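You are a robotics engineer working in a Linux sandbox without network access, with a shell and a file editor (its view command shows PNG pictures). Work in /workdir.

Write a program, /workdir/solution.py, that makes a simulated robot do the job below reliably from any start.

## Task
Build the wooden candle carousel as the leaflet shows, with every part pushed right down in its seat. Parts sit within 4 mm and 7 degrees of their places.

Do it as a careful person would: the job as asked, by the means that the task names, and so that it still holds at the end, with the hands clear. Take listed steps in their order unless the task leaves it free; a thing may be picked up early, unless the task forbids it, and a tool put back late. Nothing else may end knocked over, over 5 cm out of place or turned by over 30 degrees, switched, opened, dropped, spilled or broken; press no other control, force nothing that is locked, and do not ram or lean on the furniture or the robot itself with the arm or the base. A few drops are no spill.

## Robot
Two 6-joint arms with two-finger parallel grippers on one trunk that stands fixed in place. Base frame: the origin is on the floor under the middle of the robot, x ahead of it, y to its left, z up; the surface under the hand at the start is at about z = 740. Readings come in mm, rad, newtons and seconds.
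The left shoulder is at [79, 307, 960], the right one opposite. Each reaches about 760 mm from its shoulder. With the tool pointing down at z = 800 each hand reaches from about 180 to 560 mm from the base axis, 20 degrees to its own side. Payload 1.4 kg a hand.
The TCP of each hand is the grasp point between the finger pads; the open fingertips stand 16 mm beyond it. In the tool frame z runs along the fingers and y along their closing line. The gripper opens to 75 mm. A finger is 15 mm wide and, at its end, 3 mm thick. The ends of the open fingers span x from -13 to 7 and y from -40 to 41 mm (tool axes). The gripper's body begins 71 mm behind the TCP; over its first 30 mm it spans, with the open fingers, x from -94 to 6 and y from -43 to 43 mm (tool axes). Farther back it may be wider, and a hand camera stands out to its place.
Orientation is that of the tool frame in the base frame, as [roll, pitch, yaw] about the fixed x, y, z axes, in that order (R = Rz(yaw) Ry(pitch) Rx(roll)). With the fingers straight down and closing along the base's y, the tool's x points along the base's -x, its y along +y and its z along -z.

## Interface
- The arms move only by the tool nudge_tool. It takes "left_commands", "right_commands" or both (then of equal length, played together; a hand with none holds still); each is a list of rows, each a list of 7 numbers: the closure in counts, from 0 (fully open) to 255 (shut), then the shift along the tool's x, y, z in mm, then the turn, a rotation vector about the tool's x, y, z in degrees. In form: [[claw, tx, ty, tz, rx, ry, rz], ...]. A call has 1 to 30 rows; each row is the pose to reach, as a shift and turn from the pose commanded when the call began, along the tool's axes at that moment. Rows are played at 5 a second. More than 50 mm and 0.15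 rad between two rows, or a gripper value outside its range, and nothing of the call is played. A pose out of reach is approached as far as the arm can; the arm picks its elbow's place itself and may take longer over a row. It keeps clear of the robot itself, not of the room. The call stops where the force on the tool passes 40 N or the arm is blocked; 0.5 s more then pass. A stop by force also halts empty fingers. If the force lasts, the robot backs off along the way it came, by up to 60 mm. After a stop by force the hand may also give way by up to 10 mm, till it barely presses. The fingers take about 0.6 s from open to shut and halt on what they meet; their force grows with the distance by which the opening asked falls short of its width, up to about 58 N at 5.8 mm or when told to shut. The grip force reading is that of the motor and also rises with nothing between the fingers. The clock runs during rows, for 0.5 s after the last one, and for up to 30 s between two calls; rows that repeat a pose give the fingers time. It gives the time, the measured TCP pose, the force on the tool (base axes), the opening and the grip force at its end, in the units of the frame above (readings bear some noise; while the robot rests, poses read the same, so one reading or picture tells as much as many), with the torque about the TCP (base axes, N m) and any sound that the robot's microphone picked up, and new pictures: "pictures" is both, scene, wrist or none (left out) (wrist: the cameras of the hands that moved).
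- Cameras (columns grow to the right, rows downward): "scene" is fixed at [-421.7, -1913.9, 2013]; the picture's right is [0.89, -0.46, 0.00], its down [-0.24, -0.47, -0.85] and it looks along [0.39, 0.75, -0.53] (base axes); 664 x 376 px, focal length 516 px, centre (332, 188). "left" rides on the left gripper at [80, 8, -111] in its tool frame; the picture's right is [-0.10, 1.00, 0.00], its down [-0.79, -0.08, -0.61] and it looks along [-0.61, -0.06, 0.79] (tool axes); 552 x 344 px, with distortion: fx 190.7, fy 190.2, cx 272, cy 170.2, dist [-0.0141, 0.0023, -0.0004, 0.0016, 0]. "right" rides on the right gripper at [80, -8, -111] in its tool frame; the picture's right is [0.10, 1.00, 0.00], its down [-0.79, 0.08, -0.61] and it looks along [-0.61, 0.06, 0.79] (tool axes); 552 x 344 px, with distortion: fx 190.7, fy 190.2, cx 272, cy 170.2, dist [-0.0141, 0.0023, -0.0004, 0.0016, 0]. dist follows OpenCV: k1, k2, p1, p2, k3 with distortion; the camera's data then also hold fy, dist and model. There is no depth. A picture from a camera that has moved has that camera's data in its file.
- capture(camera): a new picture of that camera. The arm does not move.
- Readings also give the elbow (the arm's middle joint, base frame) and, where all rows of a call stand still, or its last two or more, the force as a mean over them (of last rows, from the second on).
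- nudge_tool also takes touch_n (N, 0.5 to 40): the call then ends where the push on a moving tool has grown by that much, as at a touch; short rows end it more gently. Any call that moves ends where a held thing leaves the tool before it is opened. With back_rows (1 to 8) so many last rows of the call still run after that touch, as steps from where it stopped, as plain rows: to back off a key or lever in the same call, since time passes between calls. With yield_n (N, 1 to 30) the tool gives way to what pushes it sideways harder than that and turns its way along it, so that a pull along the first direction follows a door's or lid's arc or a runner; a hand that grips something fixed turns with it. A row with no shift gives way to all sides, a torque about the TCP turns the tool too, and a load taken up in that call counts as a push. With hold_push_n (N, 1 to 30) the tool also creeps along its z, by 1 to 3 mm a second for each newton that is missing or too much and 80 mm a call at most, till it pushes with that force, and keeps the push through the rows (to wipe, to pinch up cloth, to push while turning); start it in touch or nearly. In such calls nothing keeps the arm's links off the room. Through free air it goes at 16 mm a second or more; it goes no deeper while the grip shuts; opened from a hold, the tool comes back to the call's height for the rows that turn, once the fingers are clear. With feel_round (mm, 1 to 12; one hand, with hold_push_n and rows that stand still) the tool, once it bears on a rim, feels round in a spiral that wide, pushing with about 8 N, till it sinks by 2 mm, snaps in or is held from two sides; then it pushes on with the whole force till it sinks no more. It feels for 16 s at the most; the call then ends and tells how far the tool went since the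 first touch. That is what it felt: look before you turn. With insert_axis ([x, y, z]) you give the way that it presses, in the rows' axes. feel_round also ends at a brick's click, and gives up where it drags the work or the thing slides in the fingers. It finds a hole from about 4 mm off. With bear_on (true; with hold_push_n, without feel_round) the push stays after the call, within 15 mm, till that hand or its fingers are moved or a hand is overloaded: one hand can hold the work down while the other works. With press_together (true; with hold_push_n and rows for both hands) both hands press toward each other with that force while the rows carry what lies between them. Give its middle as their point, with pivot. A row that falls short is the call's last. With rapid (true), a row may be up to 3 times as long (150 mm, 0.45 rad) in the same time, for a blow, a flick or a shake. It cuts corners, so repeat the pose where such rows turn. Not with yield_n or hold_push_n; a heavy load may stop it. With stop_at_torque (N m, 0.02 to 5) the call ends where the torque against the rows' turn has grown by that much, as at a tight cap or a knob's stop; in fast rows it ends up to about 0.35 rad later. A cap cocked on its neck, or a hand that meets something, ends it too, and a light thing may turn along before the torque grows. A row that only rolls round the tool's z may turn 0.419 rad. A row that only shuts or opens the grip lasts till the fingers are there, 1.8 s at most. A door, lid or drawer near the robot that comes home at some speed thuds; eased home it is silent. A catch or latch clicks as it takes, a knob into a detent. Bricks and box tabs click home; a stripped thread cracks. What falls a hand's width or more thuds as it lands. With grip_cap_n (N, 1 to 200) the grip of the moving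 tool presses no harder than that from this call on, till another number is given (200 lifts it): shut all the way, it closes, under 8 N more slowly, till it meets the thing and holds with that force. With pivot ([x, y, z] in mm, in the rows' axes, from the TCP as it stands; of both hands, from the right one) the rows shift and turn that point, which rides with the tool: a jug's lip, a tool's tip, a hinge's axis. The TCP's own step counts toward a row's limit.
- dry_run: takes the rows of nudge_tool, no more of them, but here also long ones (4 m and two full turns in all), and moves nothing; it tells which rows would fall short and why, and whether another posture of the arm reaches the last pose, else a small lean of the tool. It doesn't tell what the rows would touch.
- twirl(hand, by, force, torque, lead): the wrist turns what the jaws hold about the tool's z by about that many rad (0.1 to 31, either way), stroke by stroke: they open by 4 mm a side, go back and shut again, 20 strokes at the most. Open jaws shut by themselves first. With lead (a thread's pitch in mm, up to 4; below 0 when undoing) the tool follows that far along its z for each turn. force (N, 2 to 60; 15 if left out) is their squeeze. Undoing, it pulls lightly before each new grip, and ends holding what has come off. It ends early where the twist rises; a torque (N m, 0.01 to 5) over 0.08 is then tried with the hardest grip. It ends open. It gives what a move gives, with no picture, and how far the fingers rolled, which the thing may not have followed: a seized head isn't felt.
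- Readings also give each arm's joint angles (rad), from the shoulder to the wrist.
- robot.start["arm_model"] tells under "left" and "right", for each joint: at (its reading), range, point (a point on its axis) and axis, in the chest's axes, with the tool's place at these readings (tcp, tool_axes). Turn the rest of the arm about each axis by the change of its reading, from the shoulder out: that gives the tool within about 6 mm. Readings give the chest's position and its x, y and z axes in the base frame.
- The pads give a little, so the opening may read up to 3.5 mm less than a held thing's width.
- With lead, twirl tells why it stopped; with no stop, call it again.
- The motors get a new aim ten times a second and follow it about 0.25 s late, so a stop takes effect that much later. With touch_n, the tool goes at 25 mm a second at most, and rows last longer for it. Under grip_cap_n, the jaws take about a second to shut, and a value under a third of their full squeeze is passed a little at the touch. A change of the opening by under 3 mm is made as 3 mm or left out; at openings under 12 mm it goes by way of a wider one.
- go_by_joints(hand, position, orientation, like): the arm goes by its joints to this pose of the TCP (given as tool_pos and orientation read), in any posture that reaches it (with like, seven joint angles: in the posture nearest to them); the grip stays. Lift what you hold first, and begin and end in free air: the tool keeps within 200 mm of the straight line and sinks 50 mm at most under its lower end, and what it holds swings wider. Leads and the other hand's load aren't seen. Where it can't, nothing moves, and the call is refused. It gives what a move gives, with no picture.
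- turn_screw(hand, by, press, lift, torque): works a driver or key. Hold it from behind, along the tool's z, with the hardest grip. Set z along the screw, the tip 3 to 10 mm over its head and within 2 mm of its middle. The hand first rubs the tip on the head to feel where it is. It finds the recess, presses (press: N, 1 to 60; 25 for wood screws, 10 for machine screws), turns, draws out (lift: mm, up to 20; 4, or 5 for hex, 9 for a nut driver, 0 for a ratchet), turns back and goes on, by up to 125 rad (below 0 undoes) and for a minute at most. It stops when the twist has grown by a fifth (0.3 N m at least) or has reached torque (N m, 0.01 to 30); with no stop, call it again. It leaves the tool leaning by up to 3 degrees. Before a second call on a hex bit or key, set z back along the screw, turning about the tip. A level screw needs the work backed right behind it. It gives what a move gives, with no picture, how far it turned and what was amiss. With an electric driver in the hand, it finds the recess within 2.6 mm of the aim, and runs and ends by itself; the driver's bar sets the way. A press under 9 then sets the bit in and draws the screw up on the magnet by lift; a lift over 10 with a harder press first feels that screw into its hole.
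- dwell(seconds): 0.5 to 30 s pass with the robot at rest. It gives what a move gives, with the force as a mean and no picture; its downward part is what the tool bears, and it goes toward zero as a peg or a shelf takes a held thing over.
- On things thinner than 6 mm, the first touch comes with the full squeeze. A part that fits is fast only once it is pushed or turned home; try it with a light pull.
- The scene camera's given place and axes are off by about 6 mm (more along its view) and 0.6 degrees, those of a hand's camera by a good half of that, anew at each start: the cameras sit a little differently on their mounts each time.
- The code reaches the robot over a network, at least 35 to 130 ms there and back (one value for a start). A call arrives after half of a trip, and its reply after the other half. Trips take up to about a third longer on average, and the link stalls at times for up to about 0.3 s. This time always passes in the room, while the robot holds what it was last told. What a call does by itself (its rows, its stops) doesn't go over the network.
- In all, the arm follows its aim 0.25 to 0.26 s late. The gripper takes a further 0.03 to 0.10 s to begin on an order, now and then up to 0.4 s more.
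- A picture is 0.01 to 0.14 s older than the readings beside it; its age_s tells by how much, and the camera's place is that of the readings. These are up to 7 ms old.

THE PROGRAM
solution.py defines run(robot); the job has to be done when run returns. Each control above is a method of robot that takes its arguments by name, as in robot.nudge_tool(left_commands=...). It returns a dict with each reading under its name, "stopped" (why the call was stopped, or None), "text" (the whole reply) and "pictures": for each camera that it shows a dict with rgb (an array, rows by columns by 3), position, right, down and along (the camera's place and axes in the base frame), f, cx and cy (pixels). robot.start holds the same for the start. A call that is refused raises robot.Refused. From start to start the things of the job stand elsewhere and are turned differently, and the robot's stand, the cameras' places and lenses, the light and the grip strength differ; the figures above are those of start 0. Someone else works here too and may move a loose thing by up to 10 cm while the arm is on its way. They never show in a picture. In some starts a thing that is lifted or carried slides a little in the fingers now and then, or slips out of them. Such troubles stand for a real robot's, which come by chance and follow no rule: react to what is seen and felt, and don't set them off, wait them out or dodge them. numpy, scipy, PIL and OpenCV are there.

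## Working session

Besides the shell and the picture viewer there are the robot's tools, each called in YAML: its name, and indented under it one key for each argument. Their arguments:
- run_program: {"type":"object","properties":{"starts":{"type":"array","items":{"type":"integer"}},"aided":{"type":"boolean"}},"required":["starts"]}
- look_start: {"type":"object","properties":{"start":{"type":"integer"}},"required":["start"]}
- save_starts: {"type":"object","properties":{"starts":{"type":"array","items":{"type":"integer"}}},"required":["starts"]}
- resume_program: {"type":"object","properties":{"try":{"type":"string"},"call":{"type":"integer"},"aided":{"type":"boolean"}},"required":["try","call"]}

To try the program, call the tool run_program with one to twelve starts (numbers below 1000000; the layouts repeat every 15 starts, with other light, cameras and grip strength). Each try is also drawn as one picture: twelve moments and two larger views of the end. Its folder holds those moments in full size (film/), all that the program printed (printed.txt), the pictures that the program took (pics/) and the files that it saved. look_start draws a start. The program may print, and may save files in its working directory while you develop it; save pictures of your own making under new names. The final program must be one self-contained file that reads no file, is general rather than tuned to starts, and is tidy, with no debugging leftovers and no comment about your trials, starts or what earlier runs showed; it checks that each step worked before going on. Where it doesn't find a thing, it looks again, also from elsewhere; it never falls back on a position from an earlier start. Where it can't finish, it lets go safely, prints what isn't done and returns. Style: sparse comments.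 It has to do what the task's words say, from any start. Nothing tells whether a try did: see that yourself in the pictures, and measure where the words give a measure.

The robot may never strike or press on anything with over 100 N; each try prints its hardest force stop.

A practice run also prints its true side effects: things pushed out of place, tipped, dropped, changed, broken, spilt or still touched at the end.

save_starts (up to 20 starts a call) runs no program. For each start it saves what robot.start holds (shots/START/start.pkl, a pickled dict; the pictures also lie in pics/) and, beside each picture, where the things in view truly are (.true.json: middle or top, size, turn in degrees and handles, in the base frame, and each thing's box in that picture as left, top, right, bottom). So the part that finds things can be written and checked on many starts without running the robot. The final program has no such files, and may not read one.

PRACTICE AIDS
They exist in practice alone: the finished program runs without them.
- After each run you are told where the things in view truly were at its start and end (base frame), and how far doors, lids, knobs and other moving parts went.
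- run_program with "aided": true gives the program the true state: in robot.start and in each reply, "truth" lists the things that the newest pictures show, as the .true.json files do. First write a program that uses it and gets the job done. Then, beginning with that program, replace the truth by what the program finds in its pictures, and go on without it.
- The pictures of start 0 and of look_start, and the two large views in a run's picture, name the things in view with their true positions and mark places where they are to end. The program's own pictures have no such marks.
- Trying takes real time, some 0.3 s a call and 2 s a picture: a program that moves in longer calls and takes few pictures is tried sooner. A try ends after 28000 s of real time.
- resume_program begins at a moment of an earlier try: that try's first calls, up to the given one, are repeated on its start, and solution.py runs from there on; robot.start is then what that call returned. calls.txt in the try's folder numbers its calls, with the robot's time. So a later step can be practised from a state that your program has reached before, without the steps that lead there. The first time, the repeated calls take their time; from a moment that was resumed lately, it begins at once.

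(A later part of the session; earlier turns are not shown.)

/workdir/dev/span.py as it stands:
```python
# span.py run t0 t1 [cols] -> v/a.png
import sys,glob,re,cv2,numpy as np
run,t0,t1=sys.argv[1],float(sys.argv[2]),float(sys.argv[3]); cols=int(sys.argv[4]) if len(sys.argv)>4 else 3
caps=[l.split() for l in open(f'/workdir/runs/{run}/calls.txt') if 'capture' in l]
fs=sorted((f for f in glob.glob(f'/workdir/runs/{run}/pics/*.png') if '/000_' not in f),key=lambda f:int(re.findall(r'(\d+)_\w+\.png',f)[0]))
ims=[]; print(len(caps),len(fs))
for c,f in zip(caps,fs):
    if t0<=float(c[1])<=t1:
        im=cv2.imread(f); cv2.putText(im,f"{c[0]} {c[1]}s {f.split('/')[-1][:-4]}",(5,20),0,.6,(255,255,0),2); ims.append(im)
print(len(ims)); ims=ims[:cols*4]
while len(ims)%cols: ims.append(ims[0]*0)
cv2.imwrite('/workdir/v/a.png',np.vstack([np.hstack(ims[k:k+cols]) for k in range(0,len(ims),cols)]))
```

View /workdir/v/a.png

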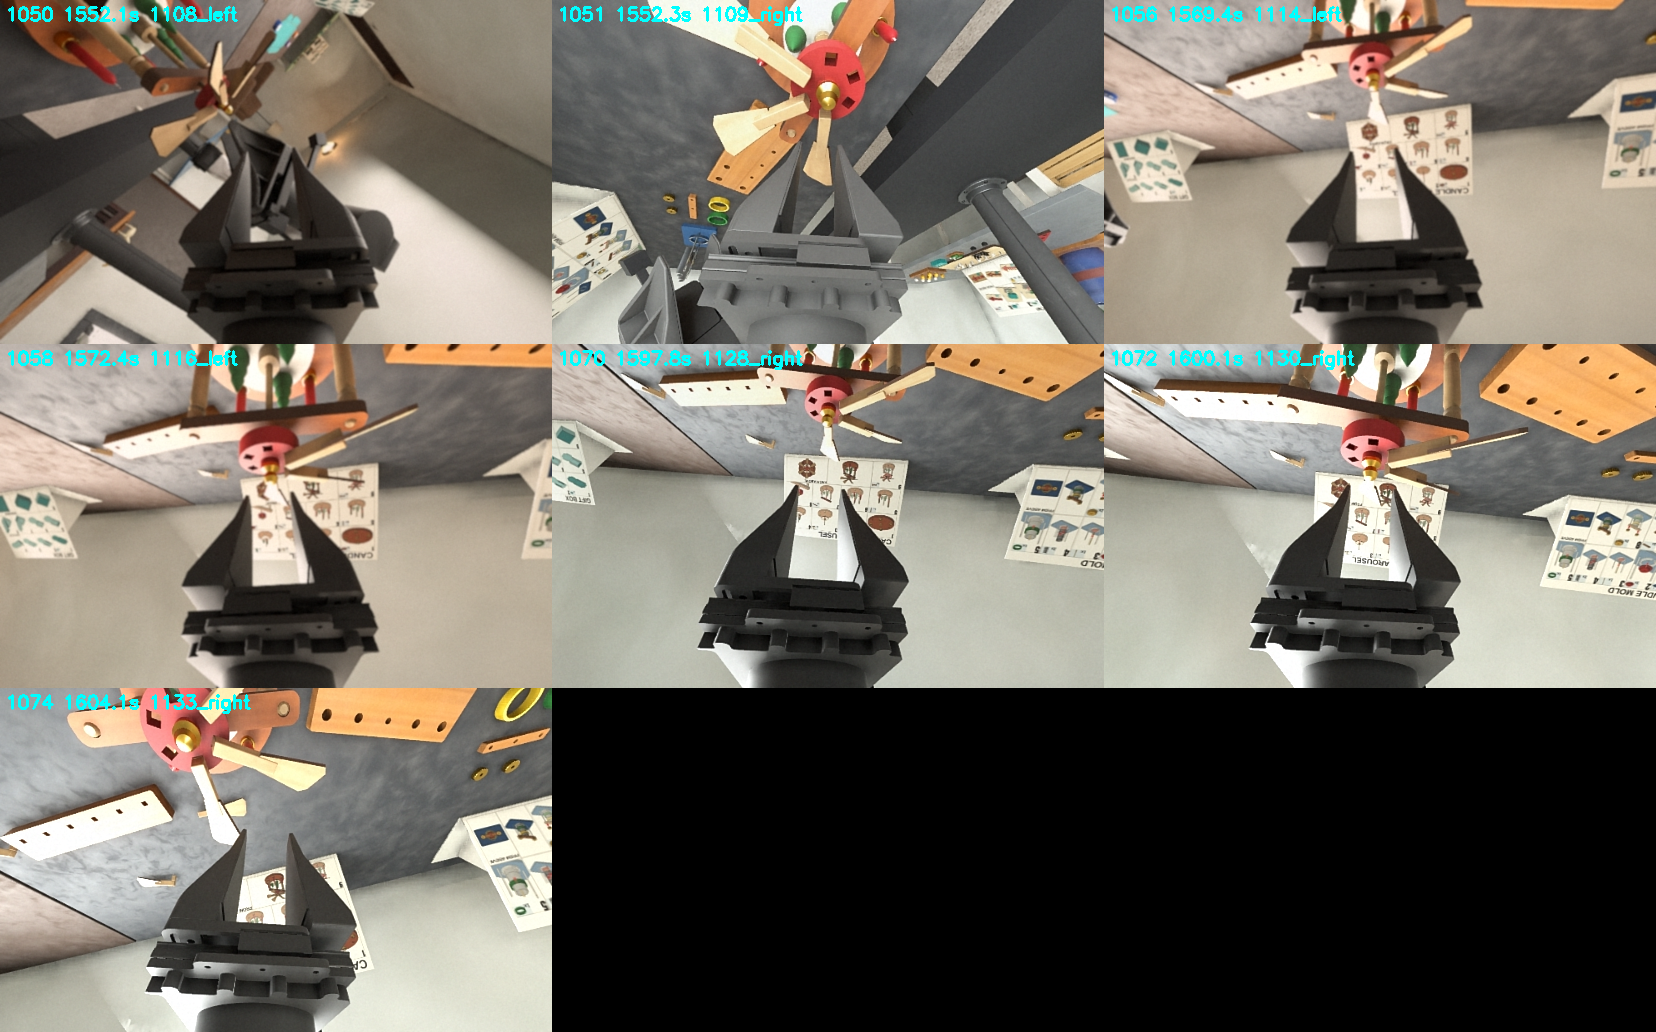

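View /workdir/v/b.png

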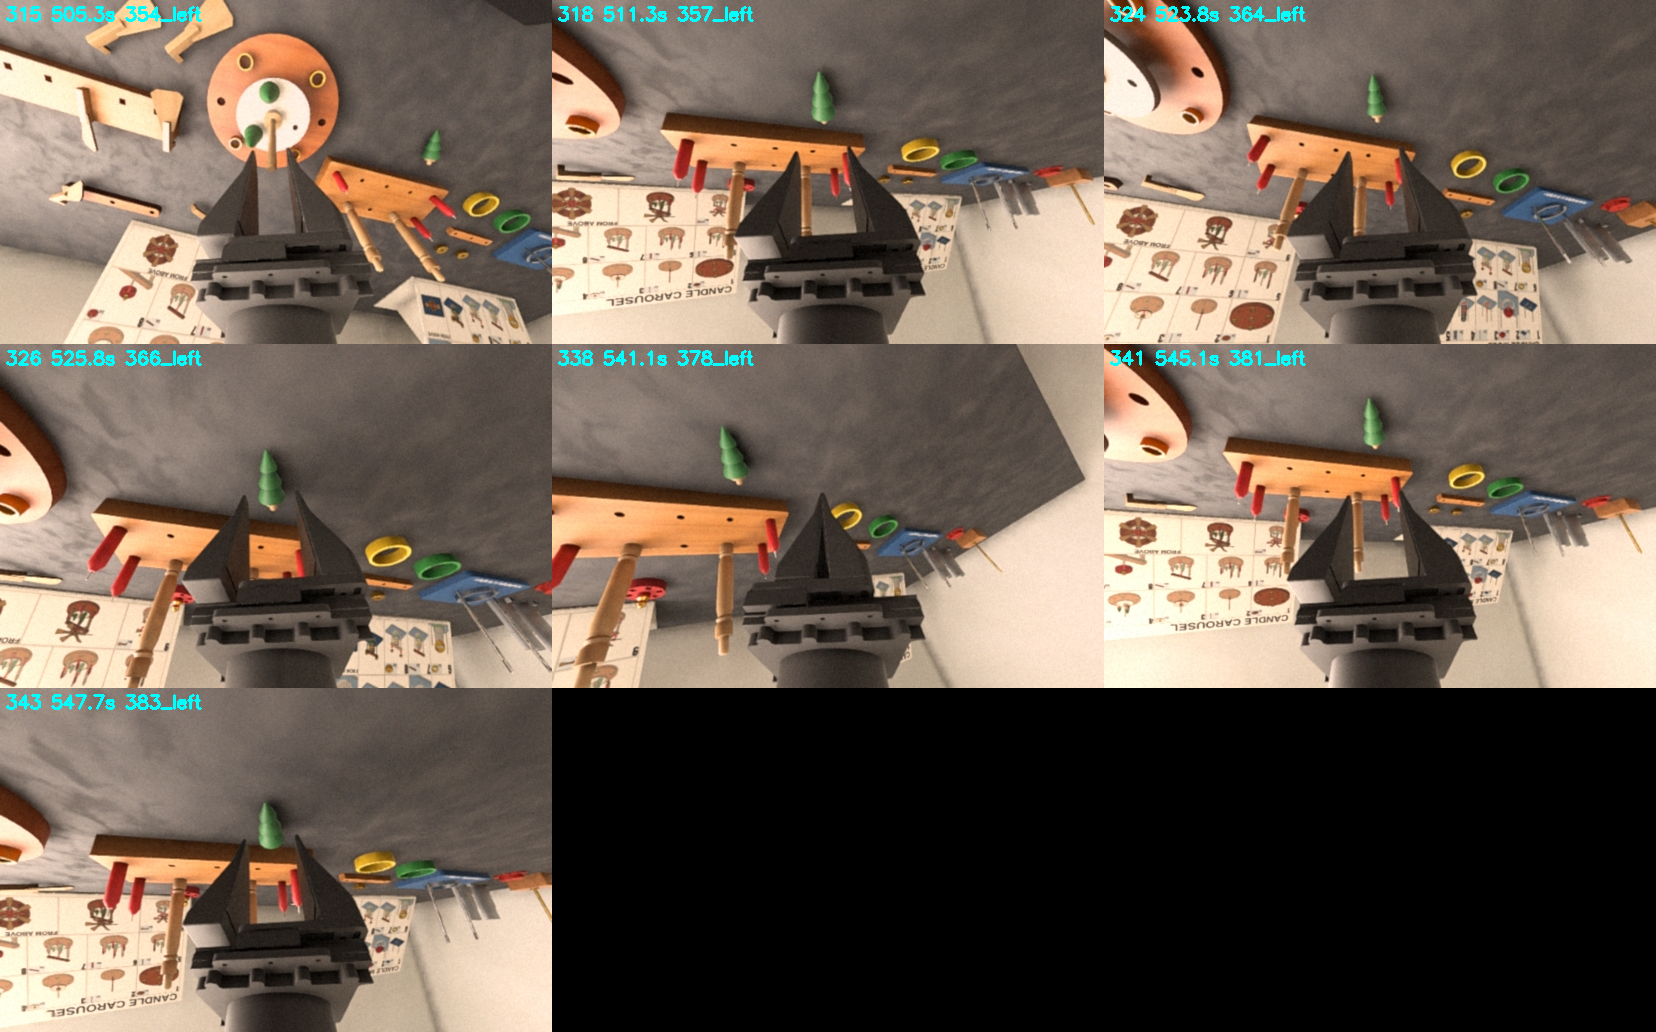

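run_program:
  starts: [112,113,114,122,123,125,127,128,129,131,133,134]

```text
start 112: the program ran to its end; ended at 1709 s after 1173 calls; force stops 0; side effects: none; picture: runs/043_start112/film.png
truly, at the start (base frame, mm): carousel base middle [430.0, -208.0, 758.0], turned -89.0 degrees; spindle middle [458.0, 68.0, 839.0], turned -90.0 degrees; white turntable middle [654.0, 151.0, 753.0], turned 98.0 degrees; green tree middle [354.0, 194.0, 771.0], turned 179.0 degrees; green tree middle [578.0, -67.0, 771.0], turned -8.0 degrees; green tree middle [327.0, 109.0, 771.0], turned -100.0 degrees; turned pillar middle [460.0, 120.0, 825.0], turned -90.0 degrees; turned pillar middle [460.0, 16.0, 825.0], turned -90.0 degrees; crossbar middle [635.0, -221.0, 747.0], turned -100.0 degrees; red hub middle [539.0, 188.0, 759.0], turned 141.0 degrees; vane middle [335.0, -369.0, 747.0], turned 8.0 degrees; vane middle [504.0, -386.0, 747.0], turned -141.0 degrees; vane middle [321.0, -527.0, 747.0], turned 138.0 degrees; vane middle [599.0, -469.0, 747.0], turned 59.0 degrees; vane middle [507.0, -656.0, 751.0], turned -16.0 degrees; vane middle [497.0, -554.0, 751.0], turned -81.0 degrees
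truly, at the end (base frame, mm): carousel base middle [318.0, -176.0, 758.0], turned -97.0 degrees; white turntable middle [319.0, -176.0, 797.0], turned 78.0 degrees; green tree middle [296.0, -201.0, 815.0], turned 179.0 degrees; green tree middle [308.0, -144.0, 816.0], turned -139.0 degrees; turned pillar middle [309.0, -253.0, 821.0], turned -87.0 degrees; turned pillar middle [327.0, -98.0, 821.0], turned -97.0 degrees; crossbar middle [318.0, -176.0, 887.0], turned -97.0 degrees; red hub middle [318.0, -177.0, 931.0], turned 25.0 degrees; vane middle [382.0, -183.0, 928.0], turned -5.0 degrees; vane middle [253.0, -172.0, 929.0], turned 175.0 degrees; vane middle [290.0, -119.0, 929.0], turned 115.0 degrees; vane middle [345.0, -236.0, 928.0], turned -65.0 degrees; vane middle [354.0, -124.0, 929.0], turned 55.0 degrees; vane middle [281.0, -230.0, 928.0], turned -125.0 degrees; red candle middle [266.0, -121.0, 794.0], turned -165.0 degrees; red candle middle [255.0, -218.0, 794.0], turned -156.0 degrees
The carousel is built.

start 113: the program ran to its end; ended at 3617 s after 1923 calls; force stops 1, the hardest at 40 N; side effects: wj mill candle0 is still touched; picture: runs/043_start113/film.png
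truly, at the start (base frame, mm): carousel base middle [477.0, -37.0, 758.0], turned -90.0 degrees; spindle middle [459.0, 207.0, 839.0], turned -89.0 degrees; white turntable middle [680.0, 203.0, 753.0], turned -176.0 degrees; green tree middle [408.0, 377.0, 771.0], turned 147.0 degrees; green tree middle [457.0, 375.0, 771.0], turned 130.0 degrees; green tree middle [512.0, 419.0, 771.0], turned -84.0 degrees; turned pillar middle [460.0, 260.0, 825.0], turned -89.0 degrees; turned pillar middle [462.0, 156.0, 825.0], turned -89.0 degrees; crossbar middle [612.0, -278.0, 747.0], turned -89.0 degrees; red hub middle [580.0, 387.0, 759.0], turned 101.0 degrees; vane middle [669.0, -114.0, 747.0], turned -113.0 degrees; vane middle [609.0, -281.0, 760.0], turned 122.0 degrees; vane middle [594.0, -446.0, 747.0], turned 46.0 degrees; vane middle [397.0, -359.0, 747.0], turned -114.0 degrees; vane middle [402.0, -233.0, 751.0], turned -174.0 degrees; vane middle [480.0, -468.0, 769.0], turned 166.0 degrees
truly, at the end (base frame, mm): carousel base middle [223.0, 40.0, 758.0], turned -92.0 degrees; spindle middle [222.0, 39.0, 839.0], turned 148.0 degrees; white turntable middle [223.0, 40.0, 797.0], turned 91.0 degrees; green tree middle [257.0, 40.0, 816.0], turned -7.0 degrees; green tree middle [205.0, 69.0, 816.0], turned 149.0 degrees; green tree middle [206.0, 9.0, 815.0], turned -166.0 degrees; turned pillar middle [220.0, -38.0, 821.0], turned -125.0 degrees; turned pillar middle [226.0, 118.0, 821.0], turned -126.0 degrees; crossbar middle [223.0, 39.0, 887.0], turned -92.0 degrees; red hub middle [221.0, 37.0, 931.0], turned 109.0 degrees; vane middle [160.0, 16.0, 927.0], turned -161.0 degrees; vane middle [233.0, 101.0, 930.0], turned 79.0 degrees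; vane middle [172.0, 79.0, 929.0], turned 139.0 degrees; vane middle [270.0, -5.0, 928.0], turned -41.0 degrees; vane middle [282.0, 59.0, 930.0], turned 19.0 degrees; vane middle [209.0, -26.0, 927.0], turned -101.0 degrees
4 s, candle: no grasp; planning anew.
At 2461 s, candle: no grasp; planning anew.
At 2468 s, candle: no grasp; planning anew.
At 2475 s, candle: no grasp; planning anew.
At 2483 s, candle: no grasp; planning anew.
At 2510 s, vane: a thing had to be looked for; planning anew.
At 2585 s, last look: a thing had to be looked for; planning anew.
At 2596 s, pillar: the arm fell short; planning anew.
At 2596 s, pillar: no grasp; planning anew.
At 2602 s, pillar: no grasp; planning anew.
At 2608 s, pillar: no grasp; planning anew.
At 2614 s, pillar: no grasp; planning anew.
At 2619 s, pillar: no grasp; planning anew.
At 2624 s, pillar: no grasp; planning anew.
At 2630 s, pillar: no grasp; planning anew.
At 2635 s, pillar: no grasp; planning anew.
At 2641 s, pillar: no grasp; planning anew.
At 2646 s, pillar: no grasp; planning anew.
At 2652 s, pillar: no grasp; planning anew.
At 2658 s, pillar: no grasp; planning anew.
At 2664 s, pillar: no grasp; planning anew.
At 2670 s, pillar: no grasp; planning anew.
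At 2675 s, pillar: no grasp; planning anew.
At 2681 s, pillar: no grasp; planning anew.
At 2686 s, pillar: no grasp; planning anew.
At 2692 s, pillar: no grasp; planning anew.
At 2698 s, pillar: no grasp; planning anew.
At 2704 s, pillar: no grasp; planning anew.
At 2713 s, last look: the arm fell short; planning anew.
At 2771 s, last look: a thing had to be looked for; planning anew.
At 3286 s, spindle: a thing had to be looked for; planning anew.
At 3368 s, spindle: a thing had to be looked for; planning anew.
At 3377 s, spindle: no grasp; planning anew.
At 3379 s, spindle: no grasp; planning anew.
At 3381 s, spindle: no grasp; planning anew.
At 3383 s, spindle: no grasp; planning anew.
At 3384 s, spindle: no grasp; planning anew.
At 3386 s, spindle: no grasp; planning anew.
At 3388 s, spindle: no grasp; planning anew.
At 3390 s, spindle: no grasp; planning anew.
At 3406 s, last look: the arm fell short; planning anew.
At 3426 s, last look: the arm fell short; planning anew.
At 3451 s, last look: stopped in row 20 (right hand): the force on the tool passed its limit at 40 N (the readings are from after the stop); the commanded pose is now the measured one; planning anew.
At 3503 s, last look: a thing had to be looked for; planning anew.
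At 3524 s, last look: the arm fell short; planning anew.
At 3604 s, last look: a thing had to be looked for; planning anew.
Not done: spindle (1), turntable (1), tree (3), pillar (2), candle (4), crossbar (1), hub (1), vane (6)

start 114: the program ran to its end; ended at 2049 s after 1516 calls; force stops 0; side effects: none; picture: runs/043_start114/film.png
truly, at the start (base frame, mm): carousel base middle [519.0, 14.0, 758.0], turned -99.0 degrees; spindle middle [358.0, 282.0, 839.0], turned -91.0 degrees; white turntable middle [495.0, 216.0, 753.0], turned -80.0 degrees; green tree middle [442.0, 433.0, 771.0], turned -113.0 degrees; green tree middle [574.0, 394.0, 771.0], turned -58.0 degrees; green tree middle [307.0, 65.0, 771.0], turned -138.0 degrees; turned pillar middle [361.0, 334.0, 825.0], turned -91.0 degrees; turned pillar middle [359.0, 230.0, 825.0], turned -91.0 degrees; crossbar middle [659.0, -374.0, 747.0], turned -106.0 degrees; red hub middle [642.0, 294.0, 759.0], turned -123.0 degrees; vane middle [321.0, -51.0, 747.0], turned -73.0 degrees; vane middle [595.0, -165.0, 747.0], turned 107.0 degrees; vane middle [608.0, -289.0, 751.0], turned 110.0 degrees; vane middle [346.0, -275.0, 747.0], turned -120.0 degrees; vane middle [350.0, -400.0, 751.0], turned 39.0 degrees; vane middle [478.0, -406.0, 754.0], turned 104.0 degrees
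truly, at the end (base frame, mm): carousel base middle [455.0, 29.0, 758.0], turned -99.0 degrees; spindle middle [455.0, 30.0, 839.0], turned -25.0 degrees; white turntable middle [455.0, 29.0, 797.0], turned 57.0 degrees; green tree middle [425.0, 14.0, 816.0], turned -37.0 degrees; green tree middle [457.0, 63.0, 815.0], turned -151.0 degrees; green tree middle [483.0, 11.0, 816.0], turned -72.0 degrees; turned pillar middle [443.0, -48.0, 821.0], turned -135.0 degrees; turned pillar middle [467.0, 106.0, 821.0], turned -154.0 degrees; crossbar middle [455.0, 29.0, 887.0], turned -99.0 degrees; red hub middle [454.0, 30.0, 931.0], turned 21.0 degrees; vane middle [477.0, -30.0, 929.0], turned -69.0 degrees; vane middle [390.0, 40.0, 928.0], turned 171.0 degrees; vane middle [414.0, -20.0, 929.0], turned -128.0 degrees; vane middle [518.0, 21.0, 929.0], turned -9.0 degrees; vane middle [430.0, 90.0, 928.0], turned 111.0 degrees; vane middle [494.0, 81.0, 928.0], turned 51.0 degrees
At 1747 s, vane: stopped in row 4 (right hand): the held thing left the tool; the commanded pose is now the measured one; planning anew.
The carousel is built.

start 122: the program ran to its end; ended at 1968 s after 1369 calls; force stops 0; side effects: none; picture: runs/043_start122/film.png
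truly, at the start (base frame, mm): carousel base middle [564.0, -104.0, 758.0], turned -92.0 degrees; spindle middle [508.0, 168.0, 839.0], turned -90.0 degrees; white turntable middle [707.0, 346.0, 753.0], turned 21.0 degrees; green tree middle [468.0, 322.0, 771.0], turned -13.0 degrees; green tree middle [356.0, -63.0, 771.0], turned 40.0 degrees; green tree middle [406.0, 281.0, 771.0], turned 94.0 degrees; turned pillar middle [510.0, 220.0, 825.0], turned -90.0 degrees; turned pillar middle [510.0, 116.0, 825.0], turned -90.0 degrees; crossbar middle [563.0, -328.0, 747.0], turned 96.0 degrees; red hub middle [690.0, 133.0, 759.0], turned 26.0 degrees; vane middle [475.0, -290.0, 769.0], turned -160.0 degrees; vane middle [389.0, -294.0, 747.0], turned 65.0 degrees; vane middle [658.0, -291.0, 747.0], turned 109.0 degrees; vane middle [546.0, -496.0, 747.0], turned -148.0 degrees; vane middle [634.0, -429.0, 747.0], turned -99.0 degrees; vane middle [373.0, -418.0, 751.0], turned 165.0 degrees
truly, at the end (base frame, mm): carousel base middle [489.0, -91.0, 758.0], turned -93.0 degrees; spindle middle [489.0, -92.0, 839.0], turned -48.0 degrees; white turntable middle [489.0, -92.0, 797.0], turned 51.0 degrees; green tree middle [494.0, -59.0, 816.0], turned -50.0 degrees; green tree middle [458.0, -104.0, 816.0], turned 119.0 degrees; green tree middle [515.0, -113.0, 815.0], turned 160.0 degrees; turned pillar middle [485.0, -169.0, 821.0], turned -131.0 degrees; turned pillar middle [492.0, -13.0, 821.0], turned -112.0 degrees; crossbar middle [489.0, -91.0, 887.0], turned -93.0 degrees; red hub middle [491.0, -93.0, 931.0], turned -4.0 degrees; vane middle [433.0, -121.0, 929.0], turned -154.0 degrees; vane middle [548.0, -64.0, 927.0], turned 26.0 degrees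; vane middle [486.0, -157.0, 928.0], turned -94.0 degrees; vane middle [495.0, -29.0, 929.0], turned 86.0 degrees; vane middle [544.0, -129.0, 927.0], turned -34.0 degrees; vane middle [437.0, -57.0, 930.0], turned 146.0 degrees
At 1439 s, vane: out of reach; planning anew.
At 1559 s, vane: the fingers missed; planning anew.
At 1714 s, vane: out of reach; planning anew.
At 1715 s, vane: no seat suits the grip; planning anew.
The carousel is built.

start 123: the program ran to its end; ended at 2189 s after 1390 calls; force stops 1, the hardest at 40 N; side effects: none; picture: runs/043_start123/film.png
truly, at the start (base frame, mm): carousel base middle [475.0, -100.0, 758.0], turned -90.0 degrees; spindle middle [461.0, 157.0, 839.0], turned -92.0 degrees; white turntable middle [605.0, 68.0, 753.0], turned -85.0 degrees; green tree middle [313.0, 302.0, 771.0], turned 157.0 degrees; green tree middle [555.0, 305.0, 771.0], turned -62.0 degrees; green tree middle [352.0, 174.0, 771.0], turned 43.0 degrees; turned pillar middle [465.0, 209.0, 825.0], turned -92.0 degrees; turned pillar middle [462.0, 105.0, 825.0], turned -92.0 degrees; crossbar middle [571.0, -394.0, 747.0], turned -84.0 degrees; red hub middle [762.0, 191.0, 759.0], turned 136.0 degrees; vane middle [628.0, -133.0, 747.0], turned -103.0 degrees; vane middle [405.0, -266.0, 769.0], turned -115.0 degrees; vane middle [317.0, -34.0, 747.0], turned 113.0 degrees; vane middle [503.0, -299.0, 747.0], turned -102.0 degrees; vane middle [592.0, -443.0, 757.0], turned 166.0 degrees; vane middle [326.0, -390.0, 751.0], turned 128.0 degrees
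truly, at the end (base frame, mm): carousel base middle [475.0, -100.0, 758.0], turned -90.0 degrees; spindle middle [476.0, -99.0, 839.0], turned -77.0 degrees; white turntable middle [475.0, -100.0, 797.0], turned 14.0 degrees; green tree middle [483.0, -132.0, 816.0], turned -175.0 degrees; green tree middle [443.0, -90.0, 816.0], turned 71.0 degrees; turned pillar middle [475.0, -22.0, 821.0], turned -119.0 degrees; turned pillar middle [475.0, -178.0, 821.0], turned -151.0 degrees; crossbar middle [475.0, -99.0, 887.0], turned 90.0 degrees; red hub middle [477.0, -97.0, 931.0], turned -115.0 degrees; vane middle [536.0, -125.0, 928.0], turned -25.0 degrees; vane middle [472.0, -33.0, 927.0], turned 95.0 degrees; vane middle [483.0, -161.0, 930.0], turned -85.0 degrees; vane middle [530.0, -61.0, 927.0], turned 35.0 degrees; vane middle [419.0, -69.0, 929.0], turned 155.0 degrees; vane middle [424.0, -134.0, 930.0], turned -145.0 degrees; red candle middle [417.0, -149.0, 794.0], turned -141.0 degrees
At 399 s, tree: stopped in row 13 (left hand): the force on the tool passed its limit at 40 N (the readings are from after the stop); the commanded pose is now the measured one; planning anew.
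At 1657 s, vane: a thing had to be looked for; planning anew.
At 2003 s, vane: a thing had to be looked for; planning anew.
At 2098 s, vane: a thing had to be looked for; planning anew.
The carousel is built.

start 125: the program ran to its end; ended at 1751 s after 1270 calls; force stops 0; side effects: none; picture: runs/043_start125/film.png
truly, at the start (base frame, mm): carousel base middle [558.0, -143.0, 758.0], turned -93.0 degrees; spindle middle [464.0, 106.0, 839.0], turned -97.0 degrees; white turntable middle [587.0, 97.0, 753.0], turned -102.0 degrees; green tree middle [560.0, 303.0, 771.0], turned -78.0 degrees; green tree middle [434.0, 296.0, 771.0], turned -93.0 degrees; green tree middle [496.0, 298.0, 771.0], turned 7.0 degrees; turned pillar middle [473.0, 157.0, 825.0], turned -97.0 degrees; turned pillar middle [460.0, 54.0, 825.0], turned -97.0 degrees; crossbar middle [651.0, -495.0, 747.0], turned -25.0 degrees; red hub middle [699.0, 280.0, 759.0], turned -108.0 degrees; vane middle [357.0, -355.0, 747.0], turned 57.0 degrees; vane middle [631.0, -319.0, 747.0], turned 68.0 degrees; vane middle [480.0, -443.0, 768.0], turned -5.0 degrees; vane middle [476.0, -490.0, 768.0], turned -5.0 degrees; vane middle [410.0, -568.0, 769.0], turned -74.0 degrees; vane middle [558.0, -586.0, 747.0], turned -19.0 degrees
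truly, at the end (base frame, mm): carousel base middle [314.0, -143.0, 758.0], turned -93.0 degrees; white turntable middle [315.0, -142.0, 797.0], turned 169.0 degrees; green tree middle [283.0, -153.0, 816.0], turned -28.0 degrees; green tree middle [322.0, -108.0, 815.0], turned -2.0 degrees; turned pillar middle [310.0, -220.0, 821.0], turned -71.0 degrees; turned pillar middle [319.0, -65.0, 821.0], turned -111.0 degrees; crossbar middle [314.0, -142.0, 887.0], turned 86.0 degrees; red hub middle [316.0, -141.0, 931.0], turned 30.0 degrees; vane middle [284.0, -197.0, 929.0], turned -120.0 degrees; vane middle [349.0, -85.0, 927.0], turned 60.0 degrees; vane middle [381.0, -141.0, 927.0], turned 0.0 degrees; vane middle [252.0, -141.0, 930.0], turned 180.0 degrees; vane middle [349.0, -197.0, 928.0], turned -60.0 degrees; vane middle [284.0, -85.0, 929.0], turned 120.0 degrees; red candle middle [253.0, -188.0, 794.0], turned -174.0 degrees; red candle middle [259.0, -90.0, 794.0], turned -124.0 degrees
At 480 s, tree: the arm fell short; planning anew.
At 1028 s, candle: the seat doesn't suit the grip any more; planning anew.
The carousel is built.

start 127: the program ran to its end; ended at 1831 s after 1333 calls; force stops 0; side effects: none; picture: runs/043_start127/film.png
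truly, at the start (base frame, mm): carousel base middle [430.0, -208.0, 758.0], turned -89.0 degrees; spindle middle [458.0, 68.0, 839.0], turned -90.0 degrees; white turntable middle [654.0, 151.0, 753.0], turned 98.0 degrees; green tree middle [354.0, 194.0, 771.0], turned 179.0 degrees; green tree middle [578.0, -67.0, 771.0], turned -8.0 degrees; green tree middle [327.0, 109.0, 771.0], turned -100.0 degrees; turned pillar middle [460.0, 120.0, 825.0], turned -90.0 degrees; turned pillar middle [460.0, 16.0, 825.0], turned -90.0 degrees; crossbar middle [635.0, -221.0, 747.0], turned -100.0 degrees; red hub middle [539.0, 188.0, 759.0], turned 141.0 degrees; vane middle [335.0, -369.0, 747.0], turned 8.0 degrees; vane middle [504.0, -386.0, 747.0], turned -141.0 degrees; vane middle [321.0, -527.0, 747.0], turned 138.0 degrees; vane middle [599.0, -469.0, 747.0], turned 59.0 degrees; vane middle [507.0, -656.0, 751.0], turned -16.0 degrees; vane middle [497.0, -554.0, 751.0], turned -81.0 degrees
truly, at the end (base frame, mm): carousel base middle [320.0, -175.0, 758.0], turned -96.0 degrees; spindle middle [319.0, -174.0, 839.0], turned -109.0 degrees; white turntable middle [319.0, -175.0, 797.0], turned 105.0 degrees; green tree middle [310.0, -207.0, 816.0], turned -142.0 degrees; green tree middle [352.0, -166.0, 816.0], turned -46.0 degrees; green tree middle [295.0, -150.0, 815.0], turned -108.0 degrees; turned pillar middle [312.0, -252.0, 821.0], turned -86.0 degrees; turned pillar middle [329.0, -97.0, 821.0], turned -118.0 degrees; crossbar middle [320.0, -175.0, 887.0], turned -97.0 degrees; red hub middle [319.0, -173.0, 931.0], turned 80.0 degrees; vane middle [360.0, -124.0, 928.0], turned 50.0 degrees; vane middle [255.0, -161.0, 928.0], turned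 170.0 degrees; vane middle [277.0, -222.0, 929.0], turned -130.0 degrees; vane middle [382.0, -184.0, 929.0], turned -10.0 degrees; vane middle [340.0, -234.0, 929.0], turned -70.0 degrees; vane middle [297.0, -112.0, 928.0], turned 110.0 degrees
At 1098 s, crossbar: stopped in row 5 (right hand): the held thing left the tool; the commanded pose is now the measured one; planning anew.
The carousel is built.

start 128: the program ran to its end; ended at 3138 s after 2032 calls; force stops 0; side effects: none; picture: runs/043_start128/film.png
truly, at the start (base frame, mm): carousel base middle [477.0, -37.0, 758.0], turned -90.0 degrees; spindle middle [459.0, 207.0, 839.0], turned -89.0 degrees; white turntable middle [680.0, 203.0, 753.0], turned -176.0 degrees; green tree middle [408.0, 377.0, 771.0], turned 147.0 degrees; green tree middle [457.0, 375.0, 771.0], turned 130.0 degrees; green tree middle [512.0, 419.0, 771.0], turned -84.0 degrees; turned pillar middle [460.0, 259.0, 825.0], turned -89.0 degrees; turned pillar middle [462.0, 155.0, 825.0], turned -89.0 degrees; crossbar middle [612.0, -278.0, 747.0], turned -89.0 degrees; red hub middle [580.0, 386.0, 759.0], turned 101.0 degrees; vane middle [669.0, -115.0, 747.0], turned -113.0 degrees; vane middle [609.0, -281.0, 760.0], turned 122.0 degrees; vane middle [594.0, -447.0, 747.0], turned 46.0 degrees; vane middle [397.0, -359.0, 747.0], turned -115.0 degrees; vane middle [402.0, -233.0, 751.0], turned -174.0 degrees; vane middle [480.0, -468.0, 769.0], turned 166.0 degrees
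truly, at the end (base frame, mm): carousel base middle [325.0, -59.0, 758.0], turned -84.0 degrees; spindle middle [325.0, -59.0, 839.0], turned -161.0 degrees; white turntable middle [326.0, -59.0, 797.0], turned 166.0 degrees; green tree middle [334.0, -27.0, 816.0], turned 63.0 degrees; green tree middle [293.0, -69.0, 816.0], turned -123.0 degrees; green tree middle [350.0, -84.0, 816.0], turned -116.0 degrees; turned pillar middle [333.0, -136.0, 821.0], turned -95.0 degrees; turned pillar middle [318.0, 19.0, 821.0], turned -119.0 degrees; crossbar middle [325.0, -59.0, 887.0], turned -85.0 degrees; red hub middle [381.0, -217.0, 757.0], turned -33.0 degrees; vane middle [319.0, 411.0, 751.0], turned 73.0 degrees; vane middle [368.0, -455.0, 747.0], turned 113.0 degrees; vane middle [281.0, 123.0, 751.0], turned 66.0 degrees; vane middle [226.0, -1.0, 751.0], turned -113.0 degrees; vane middle [280.0, 32.0, 769.0], turned -48.0 degrees; red candle middle [272.0, -113.0, 794.0], turned 165.0 degrees
At 944 s, crossbar: the grasp doesn't suit; planning anew.
At 1791 s, vane: a thing had to be looked for; planning anew.
At 1980 s, hub: a thing had to be looked for; planning anew.
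At 1991 s, hub: a thing had to be looked for; planning anew.
At 2065 s, hub: a thing had to be looked for; planning anew.
Not done: hub (1), vane (6)

start 129: the program ran to its end; ended at 1993 s after 1395 calls; force stops 0; side effects: none; picture: runs/043_start129/film.png
truly, at the start (base frame, mm): carousel base middle [519.0, 14.0, 758.0], turned -99.0 degrees; spindle middle [358.0, 282.0, 839.0], turned -91.0 degrees; white turntable middle [495.0, 216.0, 753.0], turned -80.0 degrees; green tree middle [442.0, 433.0, 771.0], turned -113.0 degrees; green tree middle [574.0, 394.0, 771.0], turned -58.0 degrees; green tree middle [307.0, 65.0, 771.0], turned -138.0 degrees; turned pillar middle [361.0, 334.0, 825.0], turned -91.0 degrees; turned pillar middle [359.0, 230.0, 825.0], turned -91.0 degrees; crossbar middle [659.0, -374.0, 747.0], turned -106.0 degrees; red hub middle [642.0, 294.0, 759.0], turned -123.0 degrees; vane middle [321.0, -51.0, 747.0], turned -73.0 degrees; vane middle [595.0, -165.0, 747.0], turned 107.0 degrees; vane middle [608.0, -289.0, 751.0], turned 110.0 degrees; vane middle [346.0, -275.0, 747.0], turned -120.0 degrees; vane middle [350.0, -400.0, 751.0], turned 39.0 degrees; vane middle [478.0, -406.0, 754.0], turned 104.0 degrees
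truly, at the end (base frame, mm): carousel base middle [454.0, 30.0, 758.0], turned -99.0 degrees; white turntable middle [455.0, 30.0, 797.0], turned 35.0 degrees; green tree middle [421.0, 27.0, 816.0], turned -51.0 degrees; green tree middle [469.0, 61.0, 816.0], turned -171.0 degrees; turned pillar middle [442.0, -47.0, 821.0], turned -159.0 degrees; turned pillar middle [467.0, 107.0, 821.0], turned -140.0 degrees; crossbar middle [455.0, 30.0, 887.0], turned 81.0 degrees; red hub middle [456.0, 30.0, 931.0], turned 145.0 degrees; vane middle [392.0, 36.0, 930.0], turned 175.0 degrees; vane middle [520.0, 25.0, 927.0], turned -5.0 degrees; vane middle [493.0, 83.0, 926.0], turned 55.0 degrees; vane middle [429.0, 89.0, 927.0], turned 115.0 degrees; vane middle [483.0, -28.0, 930.0], turned -65.0 degrees; vane middle [405.0, -34.0, 765.0], turned -84.0 degrees; red candle middle [389.0, -9.0, 794.0], turned -151.0 degrees; red candle middle [504.0, -27.0, 794.0], turned -50.0 degrees
At 1292 s, vane: it doesn't sit right; planning anew.
At 1365 s, vane: a thing had to be looked for; planning anew.
At 1530 s, vane: a thing had to be looked for; planning anew.
At 1681 s, vane: the fingers missed; planning anew.
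At 1738 s, vane: a thing had to be looked for; planning anew.
At 1817 s, vane: a thing had to be looked for; planning anew.
At 1891 s, vane: no grasp; planning anew.
At 1895 s, vane: no grasp; planning anew.
At 1898 s, vane: no grasp; planning anew.
At 1902 s, vane: no grasp; planning anew.
At 1905 s, vane: no grasp; planning anew.
At 1908 s, vane: no grasp; planning anew.
At 1912 s, vane: no grasp; planning anew.
At 1915 s, vane: no grasp; planning anew.
At 1918 s, vane: no grasp; planning anew.
At 1922 s, vane: no grasp; planning anew.
At 1925 s, vane: no grasp; planning anew.
At 1928 s, vane: no grasp; planning anew.
At 1931 s, vane: no grasp; planning anew.
At 1934 s, vane: no grasp; planning anew.
At 1937 s, vane: no grasp; planning anew.
At 1940 s, vane: no grasp; planning anew.
At 1942 s, vane: no grasp; planning anew.
At 1946 s, vane: no grasp; planning anew.
At 1948 s, vane: no grasp; planning anew.
At 1952 s, vane: no grasp; planning anew.
At 1954 s, vane: no grasp; planning anew.
At 1958 s, vane: no grasp; planning anew.
Not done: vane (1)

start 131: the program ran to its end; ended at 1758 s after 1156 calls; force stops 0; side effects: none; picture: runs/043_start131/film.png
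truly, at the start (base frame, mm): carousel base middle [475.0, 200.0, 758.0], turned -90.0 degrees; spindle middle [472.0, 460.0, 839.0], turned -86.0 degrees; white turntable middle [269.0, 620.0, 753.0], turned 81.0 degrees; green tree middle [320.0, 492.0, 750.0], turned 138.0 degrees; green tree middle [637.0, 253.0, 771.0], turned 128.0 degrees; green tree middle [412.0, 629.0, 771.0], turned -137.0 degrees; turned pillar middle [467.0, 511.0, 825.0], turned -86.0 degrees; turned pillar middle [475.0, 408.0, 825.0], turned -86.0 degrees; crossbar middle [638.0, -41.0, 747.0], turned -91.0 degrees; red hub middle [636.0, 403.0, 759.0], turned 71.0 degrees; vane middle [625.0, 153.0, 747.0], turned 48.0 degrees; vane middle [293.0, 81.0, 747.0], turned 142.0 degrees; vane middle [456.0, -52.0, 768.0], turned 1.0 degrees; vane middle [320.0, -10.0, 747.0], turned 134.0 degrees; vane middle [419.0, 63.0, 768.0], turned -176.0 degrees; vane middle [641.0, -114.0, 761.0], turned 129.0 degrees
truly, at the end (base frame, mm): carousel base middle [357.0, 210.0, 758.0], turned -83.0 degrees; spindle middle [358.0, 211.0, 839.0], turned -65.0 degrees; white turntable middle [357.0, 210.0, 797.0], turned 35.0 degrees; green tree middle [376.0, 182.0, 816.0], turned -145.0 degrees; green tree middle [324.0, 207.0, 816.0], turned -143.0 degrees; turned pillar middle [367.0, 133.0, 821.0], turned -134.0 degrees; turned pillar middle [347.0, 287.0, 821.0], turned -72.0 degrees; crossbar middle [357.0, 210.0, 887.0], turned -83.0 degrees; red hub middle [358.0, 212.0, 931.0], turned -41.0 degrees; vane middle [379.0, 151.0, 929.0], turned -71.0 degrees; vane middle [400.0, 261.0, 928.0], turned 49.0 degrees; vane middle [316.0, 163.0, 929.0], turned -131.0 degrees; vane middle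 [337.0, 273.0, 928.0], turned 109.0 degrees; vane middle [422.0, 200.0, 928.0], turned -11.0 degrees; vane middle [295.0, 224.0, 929.0], turned 169.0 degrees; red candle middle [306.0, 154.0, 794.0], turned -175.0 degrees
The carousel is built.

start 133: the program ran to its end; ended at 2500 s after 1520 calls; force stops 0; side effects: none; picture: runs/043_start133/film.png
truly, at the start (base frame, mm): carousel base middle [559.0, -83.0, 758.0], turned -97.0 degrees; spindle middle [429.0, 171.0, 839.0], turned -106.0 degrees; white turntable middle [573.0, 104.0, 753.0], turned -86.0 degrees; green tree middle [541.0, 347.0, 771.0], turned -25.0 degrees; green tree middle [700.0, 94.0, 771.0], turned -88.0 degrees; green tree middle [504.0, 278.0, 771.0], turned 22.0 degrees; turned pillar middle [446.0, 220.0, 825.0], turned -106.0 degrees; turned pillar middle [417.0, 120.0, 825.0], turned -106.0 degrees; crossbar middle [607.0, -336.0, 747.0], turned -87.0 degrees; red hub middle [764.0, 185.0, 759.0], turned -162.0 degrees; vane middle [666.0, -367.0, 747.0], turned -101.0 degrees; vane middle [503.0, -297.0, 768.0], turned 3.0 degrees; vane middle [561.0, -415.0, 754.0], turned -20.0 degrees; vane middle [470.0, -583.0, 747.0], turned -110.0 degrees; vane middle [371.0, -341.0, 747.0], turned 45.0 degrees; vane middle [512.0, -488.0, 768.0], turned 3.0 degrees
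truly, at the end (base frame, mm): carousel base middle [345.0, -93.0, 758.0], turned -97.0 degrees; white turntable middle [344.0, -92.0, 797.0], turned 73.0 degrees; green tree middle [319.0, -116.0, 816.0], turned 40.0 degrees; green tree middle [336.0, -59.0, 815.0], turned -160.0 degrees; green tree middle [376.0, -102.0, 816.0], turned 87.0 degrees; turned pillar middle [336.0, -171.0, 822.0], turned -142.0 degrees; turned pillar middle [354.0, -15.0, 821.0], turned -128.0 degrees; crossbar middle [344.0, -93.0, 887.0], turned 83.0 degrees; red hub middle [343.0, -91.0, 931.0], turned -85.0 degrees; vane middle [279.0, -97.0, 926.0], turned -175.0 degrees; vane middle [315.0, -150.0, 930.0], turned -115.0 degrees; vane middle [407.0, -85.0, 931.0], turned 5.0 degrees; vane middle [306.0, -39.0, 925.0], turned 125.0 degrees; vane middle [370.0, -33.0, 927.0], turned 65.0 degrees; vane middle [480.0, 46.0, 797.0], turned 83.0 degrees; red candle middle [282.0, -135.0, 794.0], turned 143.0 degrees
At 980 s, crossbar: a thing had to be looked for; planning anew.
At 1273 s, hub: the grasp doesn't suit; planning anew.
At 1296 s, hub: a thing had to be looked for; planning anew.
At 1330 s, hub: the seat doesn't suit the grip any more; planning anew.
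At 1558 s, vane: a thing had to be looked for; planning anew.
At 1634 s, vane: a thing had to be looked for; planning anew.
At 2101 s, vane: the grasp doesn't suit; planning anew.
At 2114 s, vane: the grasp doesn't suit; planning anew.
At 2123 s, vane: the grasp doesn't suit; planning anew.
At 2174 s, vane: a thing had to be looked for; planning anew.
At 2183 s, vane: the grasp doesn't suit; planning anew.
At 2192 s, vane: the grasp doesn't suit; planning anew.
At 2270 s, vane: the fingers missed; planning anew.
At 2277 s, vane: the grasp doesn't suit; planning anew.
At 2292 s, vane: the grasp doesn't suit; planning anew.
At 2309 s, vane: the grasp doesn't suit; planning anew.
At 2316 s, vane: the grasp doesn't suit; planning anew.
At 2320 s, vane: the grasp doesn't suit; planning anew.
At 2329 s, vane: the grasp doesn't suit; planning anew.
At 2338 s, vane: the grasp doesn't suit; planning anew.
At 2351 s, vane: a thing had to be looked for; planning anew.
At 2426 s, vane: the fingers missed; planning anew.
At 2461 s, vane: a thing had to be looked for; planning anew.
At 2476 s, vane: the grasp doesn't suit; planning anew.
Not done: vane (1)

start 134: the program ran to its end; ended at 1777 s after 1304 calls; force stops 0; side effects: none; picture: runs/043_start134/film.png
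truly, at the start (base frame, mm): carousel base middle [514.0, -135.0, 758.0], turned -104.0 degrees; spindle middle [509.0, 126.0, 839.0], turned -92.0 degrees; white turntable middle [606.0, 73.0, 753.0], turned 91.0 degrees; green tree middle [423.0, 286.0, 771.0], turned -100.0 degrees; green tree middle [328.0, 200.0, 771.0], turned -76.0 degrees; green tree middle [333.0, -66.0, 771.0], turned 69.0 degrees; turned pillar middle [512.0, 178.0, 825.0], turned -92.0 degrees; turned pillar middle [509.0, 74.0, 825.0], turned -92.0 degrees; crossbar middle [550.0, -400.0, 747.0], turned -90.0 degrees; red hub middle [705.0, 182.0, 759.0], turned 144.0 degrees; vane middle [508.0, -325.0, 747.0], turned 64.0 degrees; vane middle [337.0, -379.0, 747.0], turned -87.0 degrees; vane middle [620.0, -368.0, 747.0], turned 7.0 degrees; vane middle [561.0, -527.0, 747.0], turned -47.0 degrees; vane middle [349.0, -504.0, 751.0], turned 61.0 degrees; vane middle [400.0, -627.0, 751.0], turned 98.0 degrees
truly, at the end (base frame, mm): carousel base middle [461.0, -141.0, 758.0], turned -97.0 degrees; spindle middle [461.0, -140.0, 839.0], turned -38.0 degrees; white turntable middle [461.0, -141.0, 797.0], turned -158.0 degrees; green tree middle [449.0, -110.0, 815.0], turned -134.0 degrees; green tree middle [441.0, -168.0, 816.0], turned -57.0 degrees; turned pillar middle [452.0, -219.0, 821.0], turned -128.0 degrees; turned pillar middle [471.0, -64.0, 821.0], turned -96.0 degrees; crossbar middle [462.0, -141.0, 887.0], turned 83.0 degrees; red hub middle [462.0, -138.0, 931.0], turned -136.0 degrees; vane middle [480.0, -77.0, 927.0], turned 74.0 degrees; vane middle [417.0, -92.0, 927.0], turned 134.0 degrees; vane middle [507.0, -185.0, 930.0], turned -46.0 degrees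; vane middle [524.0, -123.0, 928.0], turned 14.0 degrees; vane middle [399.0, -154.0, 929.0], turned -166.0 degrees; vane middle [444.0, -200.0, 930.0], turned -106.0 degrees; red candle middle [398.0, -183.0, 794.0], turned -147.0 degrees
At 219 s, turntable: the grasp doesn't suit; planning anew.
At 1314 s, vane: stopped in row 3 (right hand): the held thing left the tool; the commanded pose is now the measured one; planning anew.
The carousel is built.
```

```bash
cd /workdir; cmp solution.py keep/final_040.py && echo same; grep -v "no grasp" runs/043_start113/printed.txt | head -24 | cut -c1-150; grep -c "no grasp" runs/043_start113/printed.txt; grep -m1 "no grasp" runs/043_start113/printed.txt; ls -l --time-style=+%H:%M runs/043_start*/film.png | awk '{print $6,$7}'; python3 dev/span.py 040_start103 0 1 >/dev/null 2>&1; python3 dev/span.py 043_start129 1262 1330 && cp v/a.png v/b.png; python3 dev/span.py 043_start128 1745 1800
```

```text
same
At 442 s, tree: the seat doesn't suit the grip any more; planning anew.
At 443 s, tree: no seat suits the grip; planning anew.
At 1740 s, vane: a thing had to be looked for; planning anew.
At 1895 s, vane: a thing had to be looked for; planning anew.
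At 1911 s, vane: a thing had to be looked for; planning anew.
At 2001 s, tree: a thing had to be looked for; planning anew.
At 2262 s, candle: a thing had to be looked for; planning anew.
At 2510 s, vane: a thing had to be looked for; planning anew.
At 2585 s, last look: a thing had to be looked for; planning anew.
At 2596 s, pillar: the arm fell short; planning anew.
At 2713 s, last look: the arm fell short; planning anew.
At 2771 s, last look: a thing had to be looked for; planning anew.
At 3286 s, spindle: a thing had to be looked for; planning anew.
At 3368 s, spindle: a thing had to be looked for; planning anew.
At 3406 s, last look: the arm fell short; planning anew.
At 3426 s, last look: the arm fell short; planning anew.
At 3451 s, last look: stopped in row 20 (right hand): the force on the tool passed its limit at 40 N (the readings are from after the stop); the comma
At 3503 s, last look: a thing had to be looked for; planning anew.
At 3524 s, last look: the arm fell short; planning anew.
At 3604 s, last look: a thing had to be looked for; planning anew.
Not done: spindle (1), turntable (1), tree (3), pillar (2), candle (4), crossbar (1), hub (1), vane (6)
86
At 1757 s, crossbar: no grasp; planning anew.
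00:00 runs/043_start112/film.png
00:00 runs/043_start113/film.png
00:00 runs/043_start114/film.png
00:00 runs/043_start122/film.png
00:00 runs/043_start123/film.png
00:00 runs/043_start125/film.png
00:00 runs/043_start127/film.png
00:00 runs/043_start128/film.png
00:00 runs/043_start129/film.png
00:00 runs/043_start131/film.png
00:00 runs/043_start133/film.png
00:00 runs/043_start134/film.png
373 373
15
554 554
6
```

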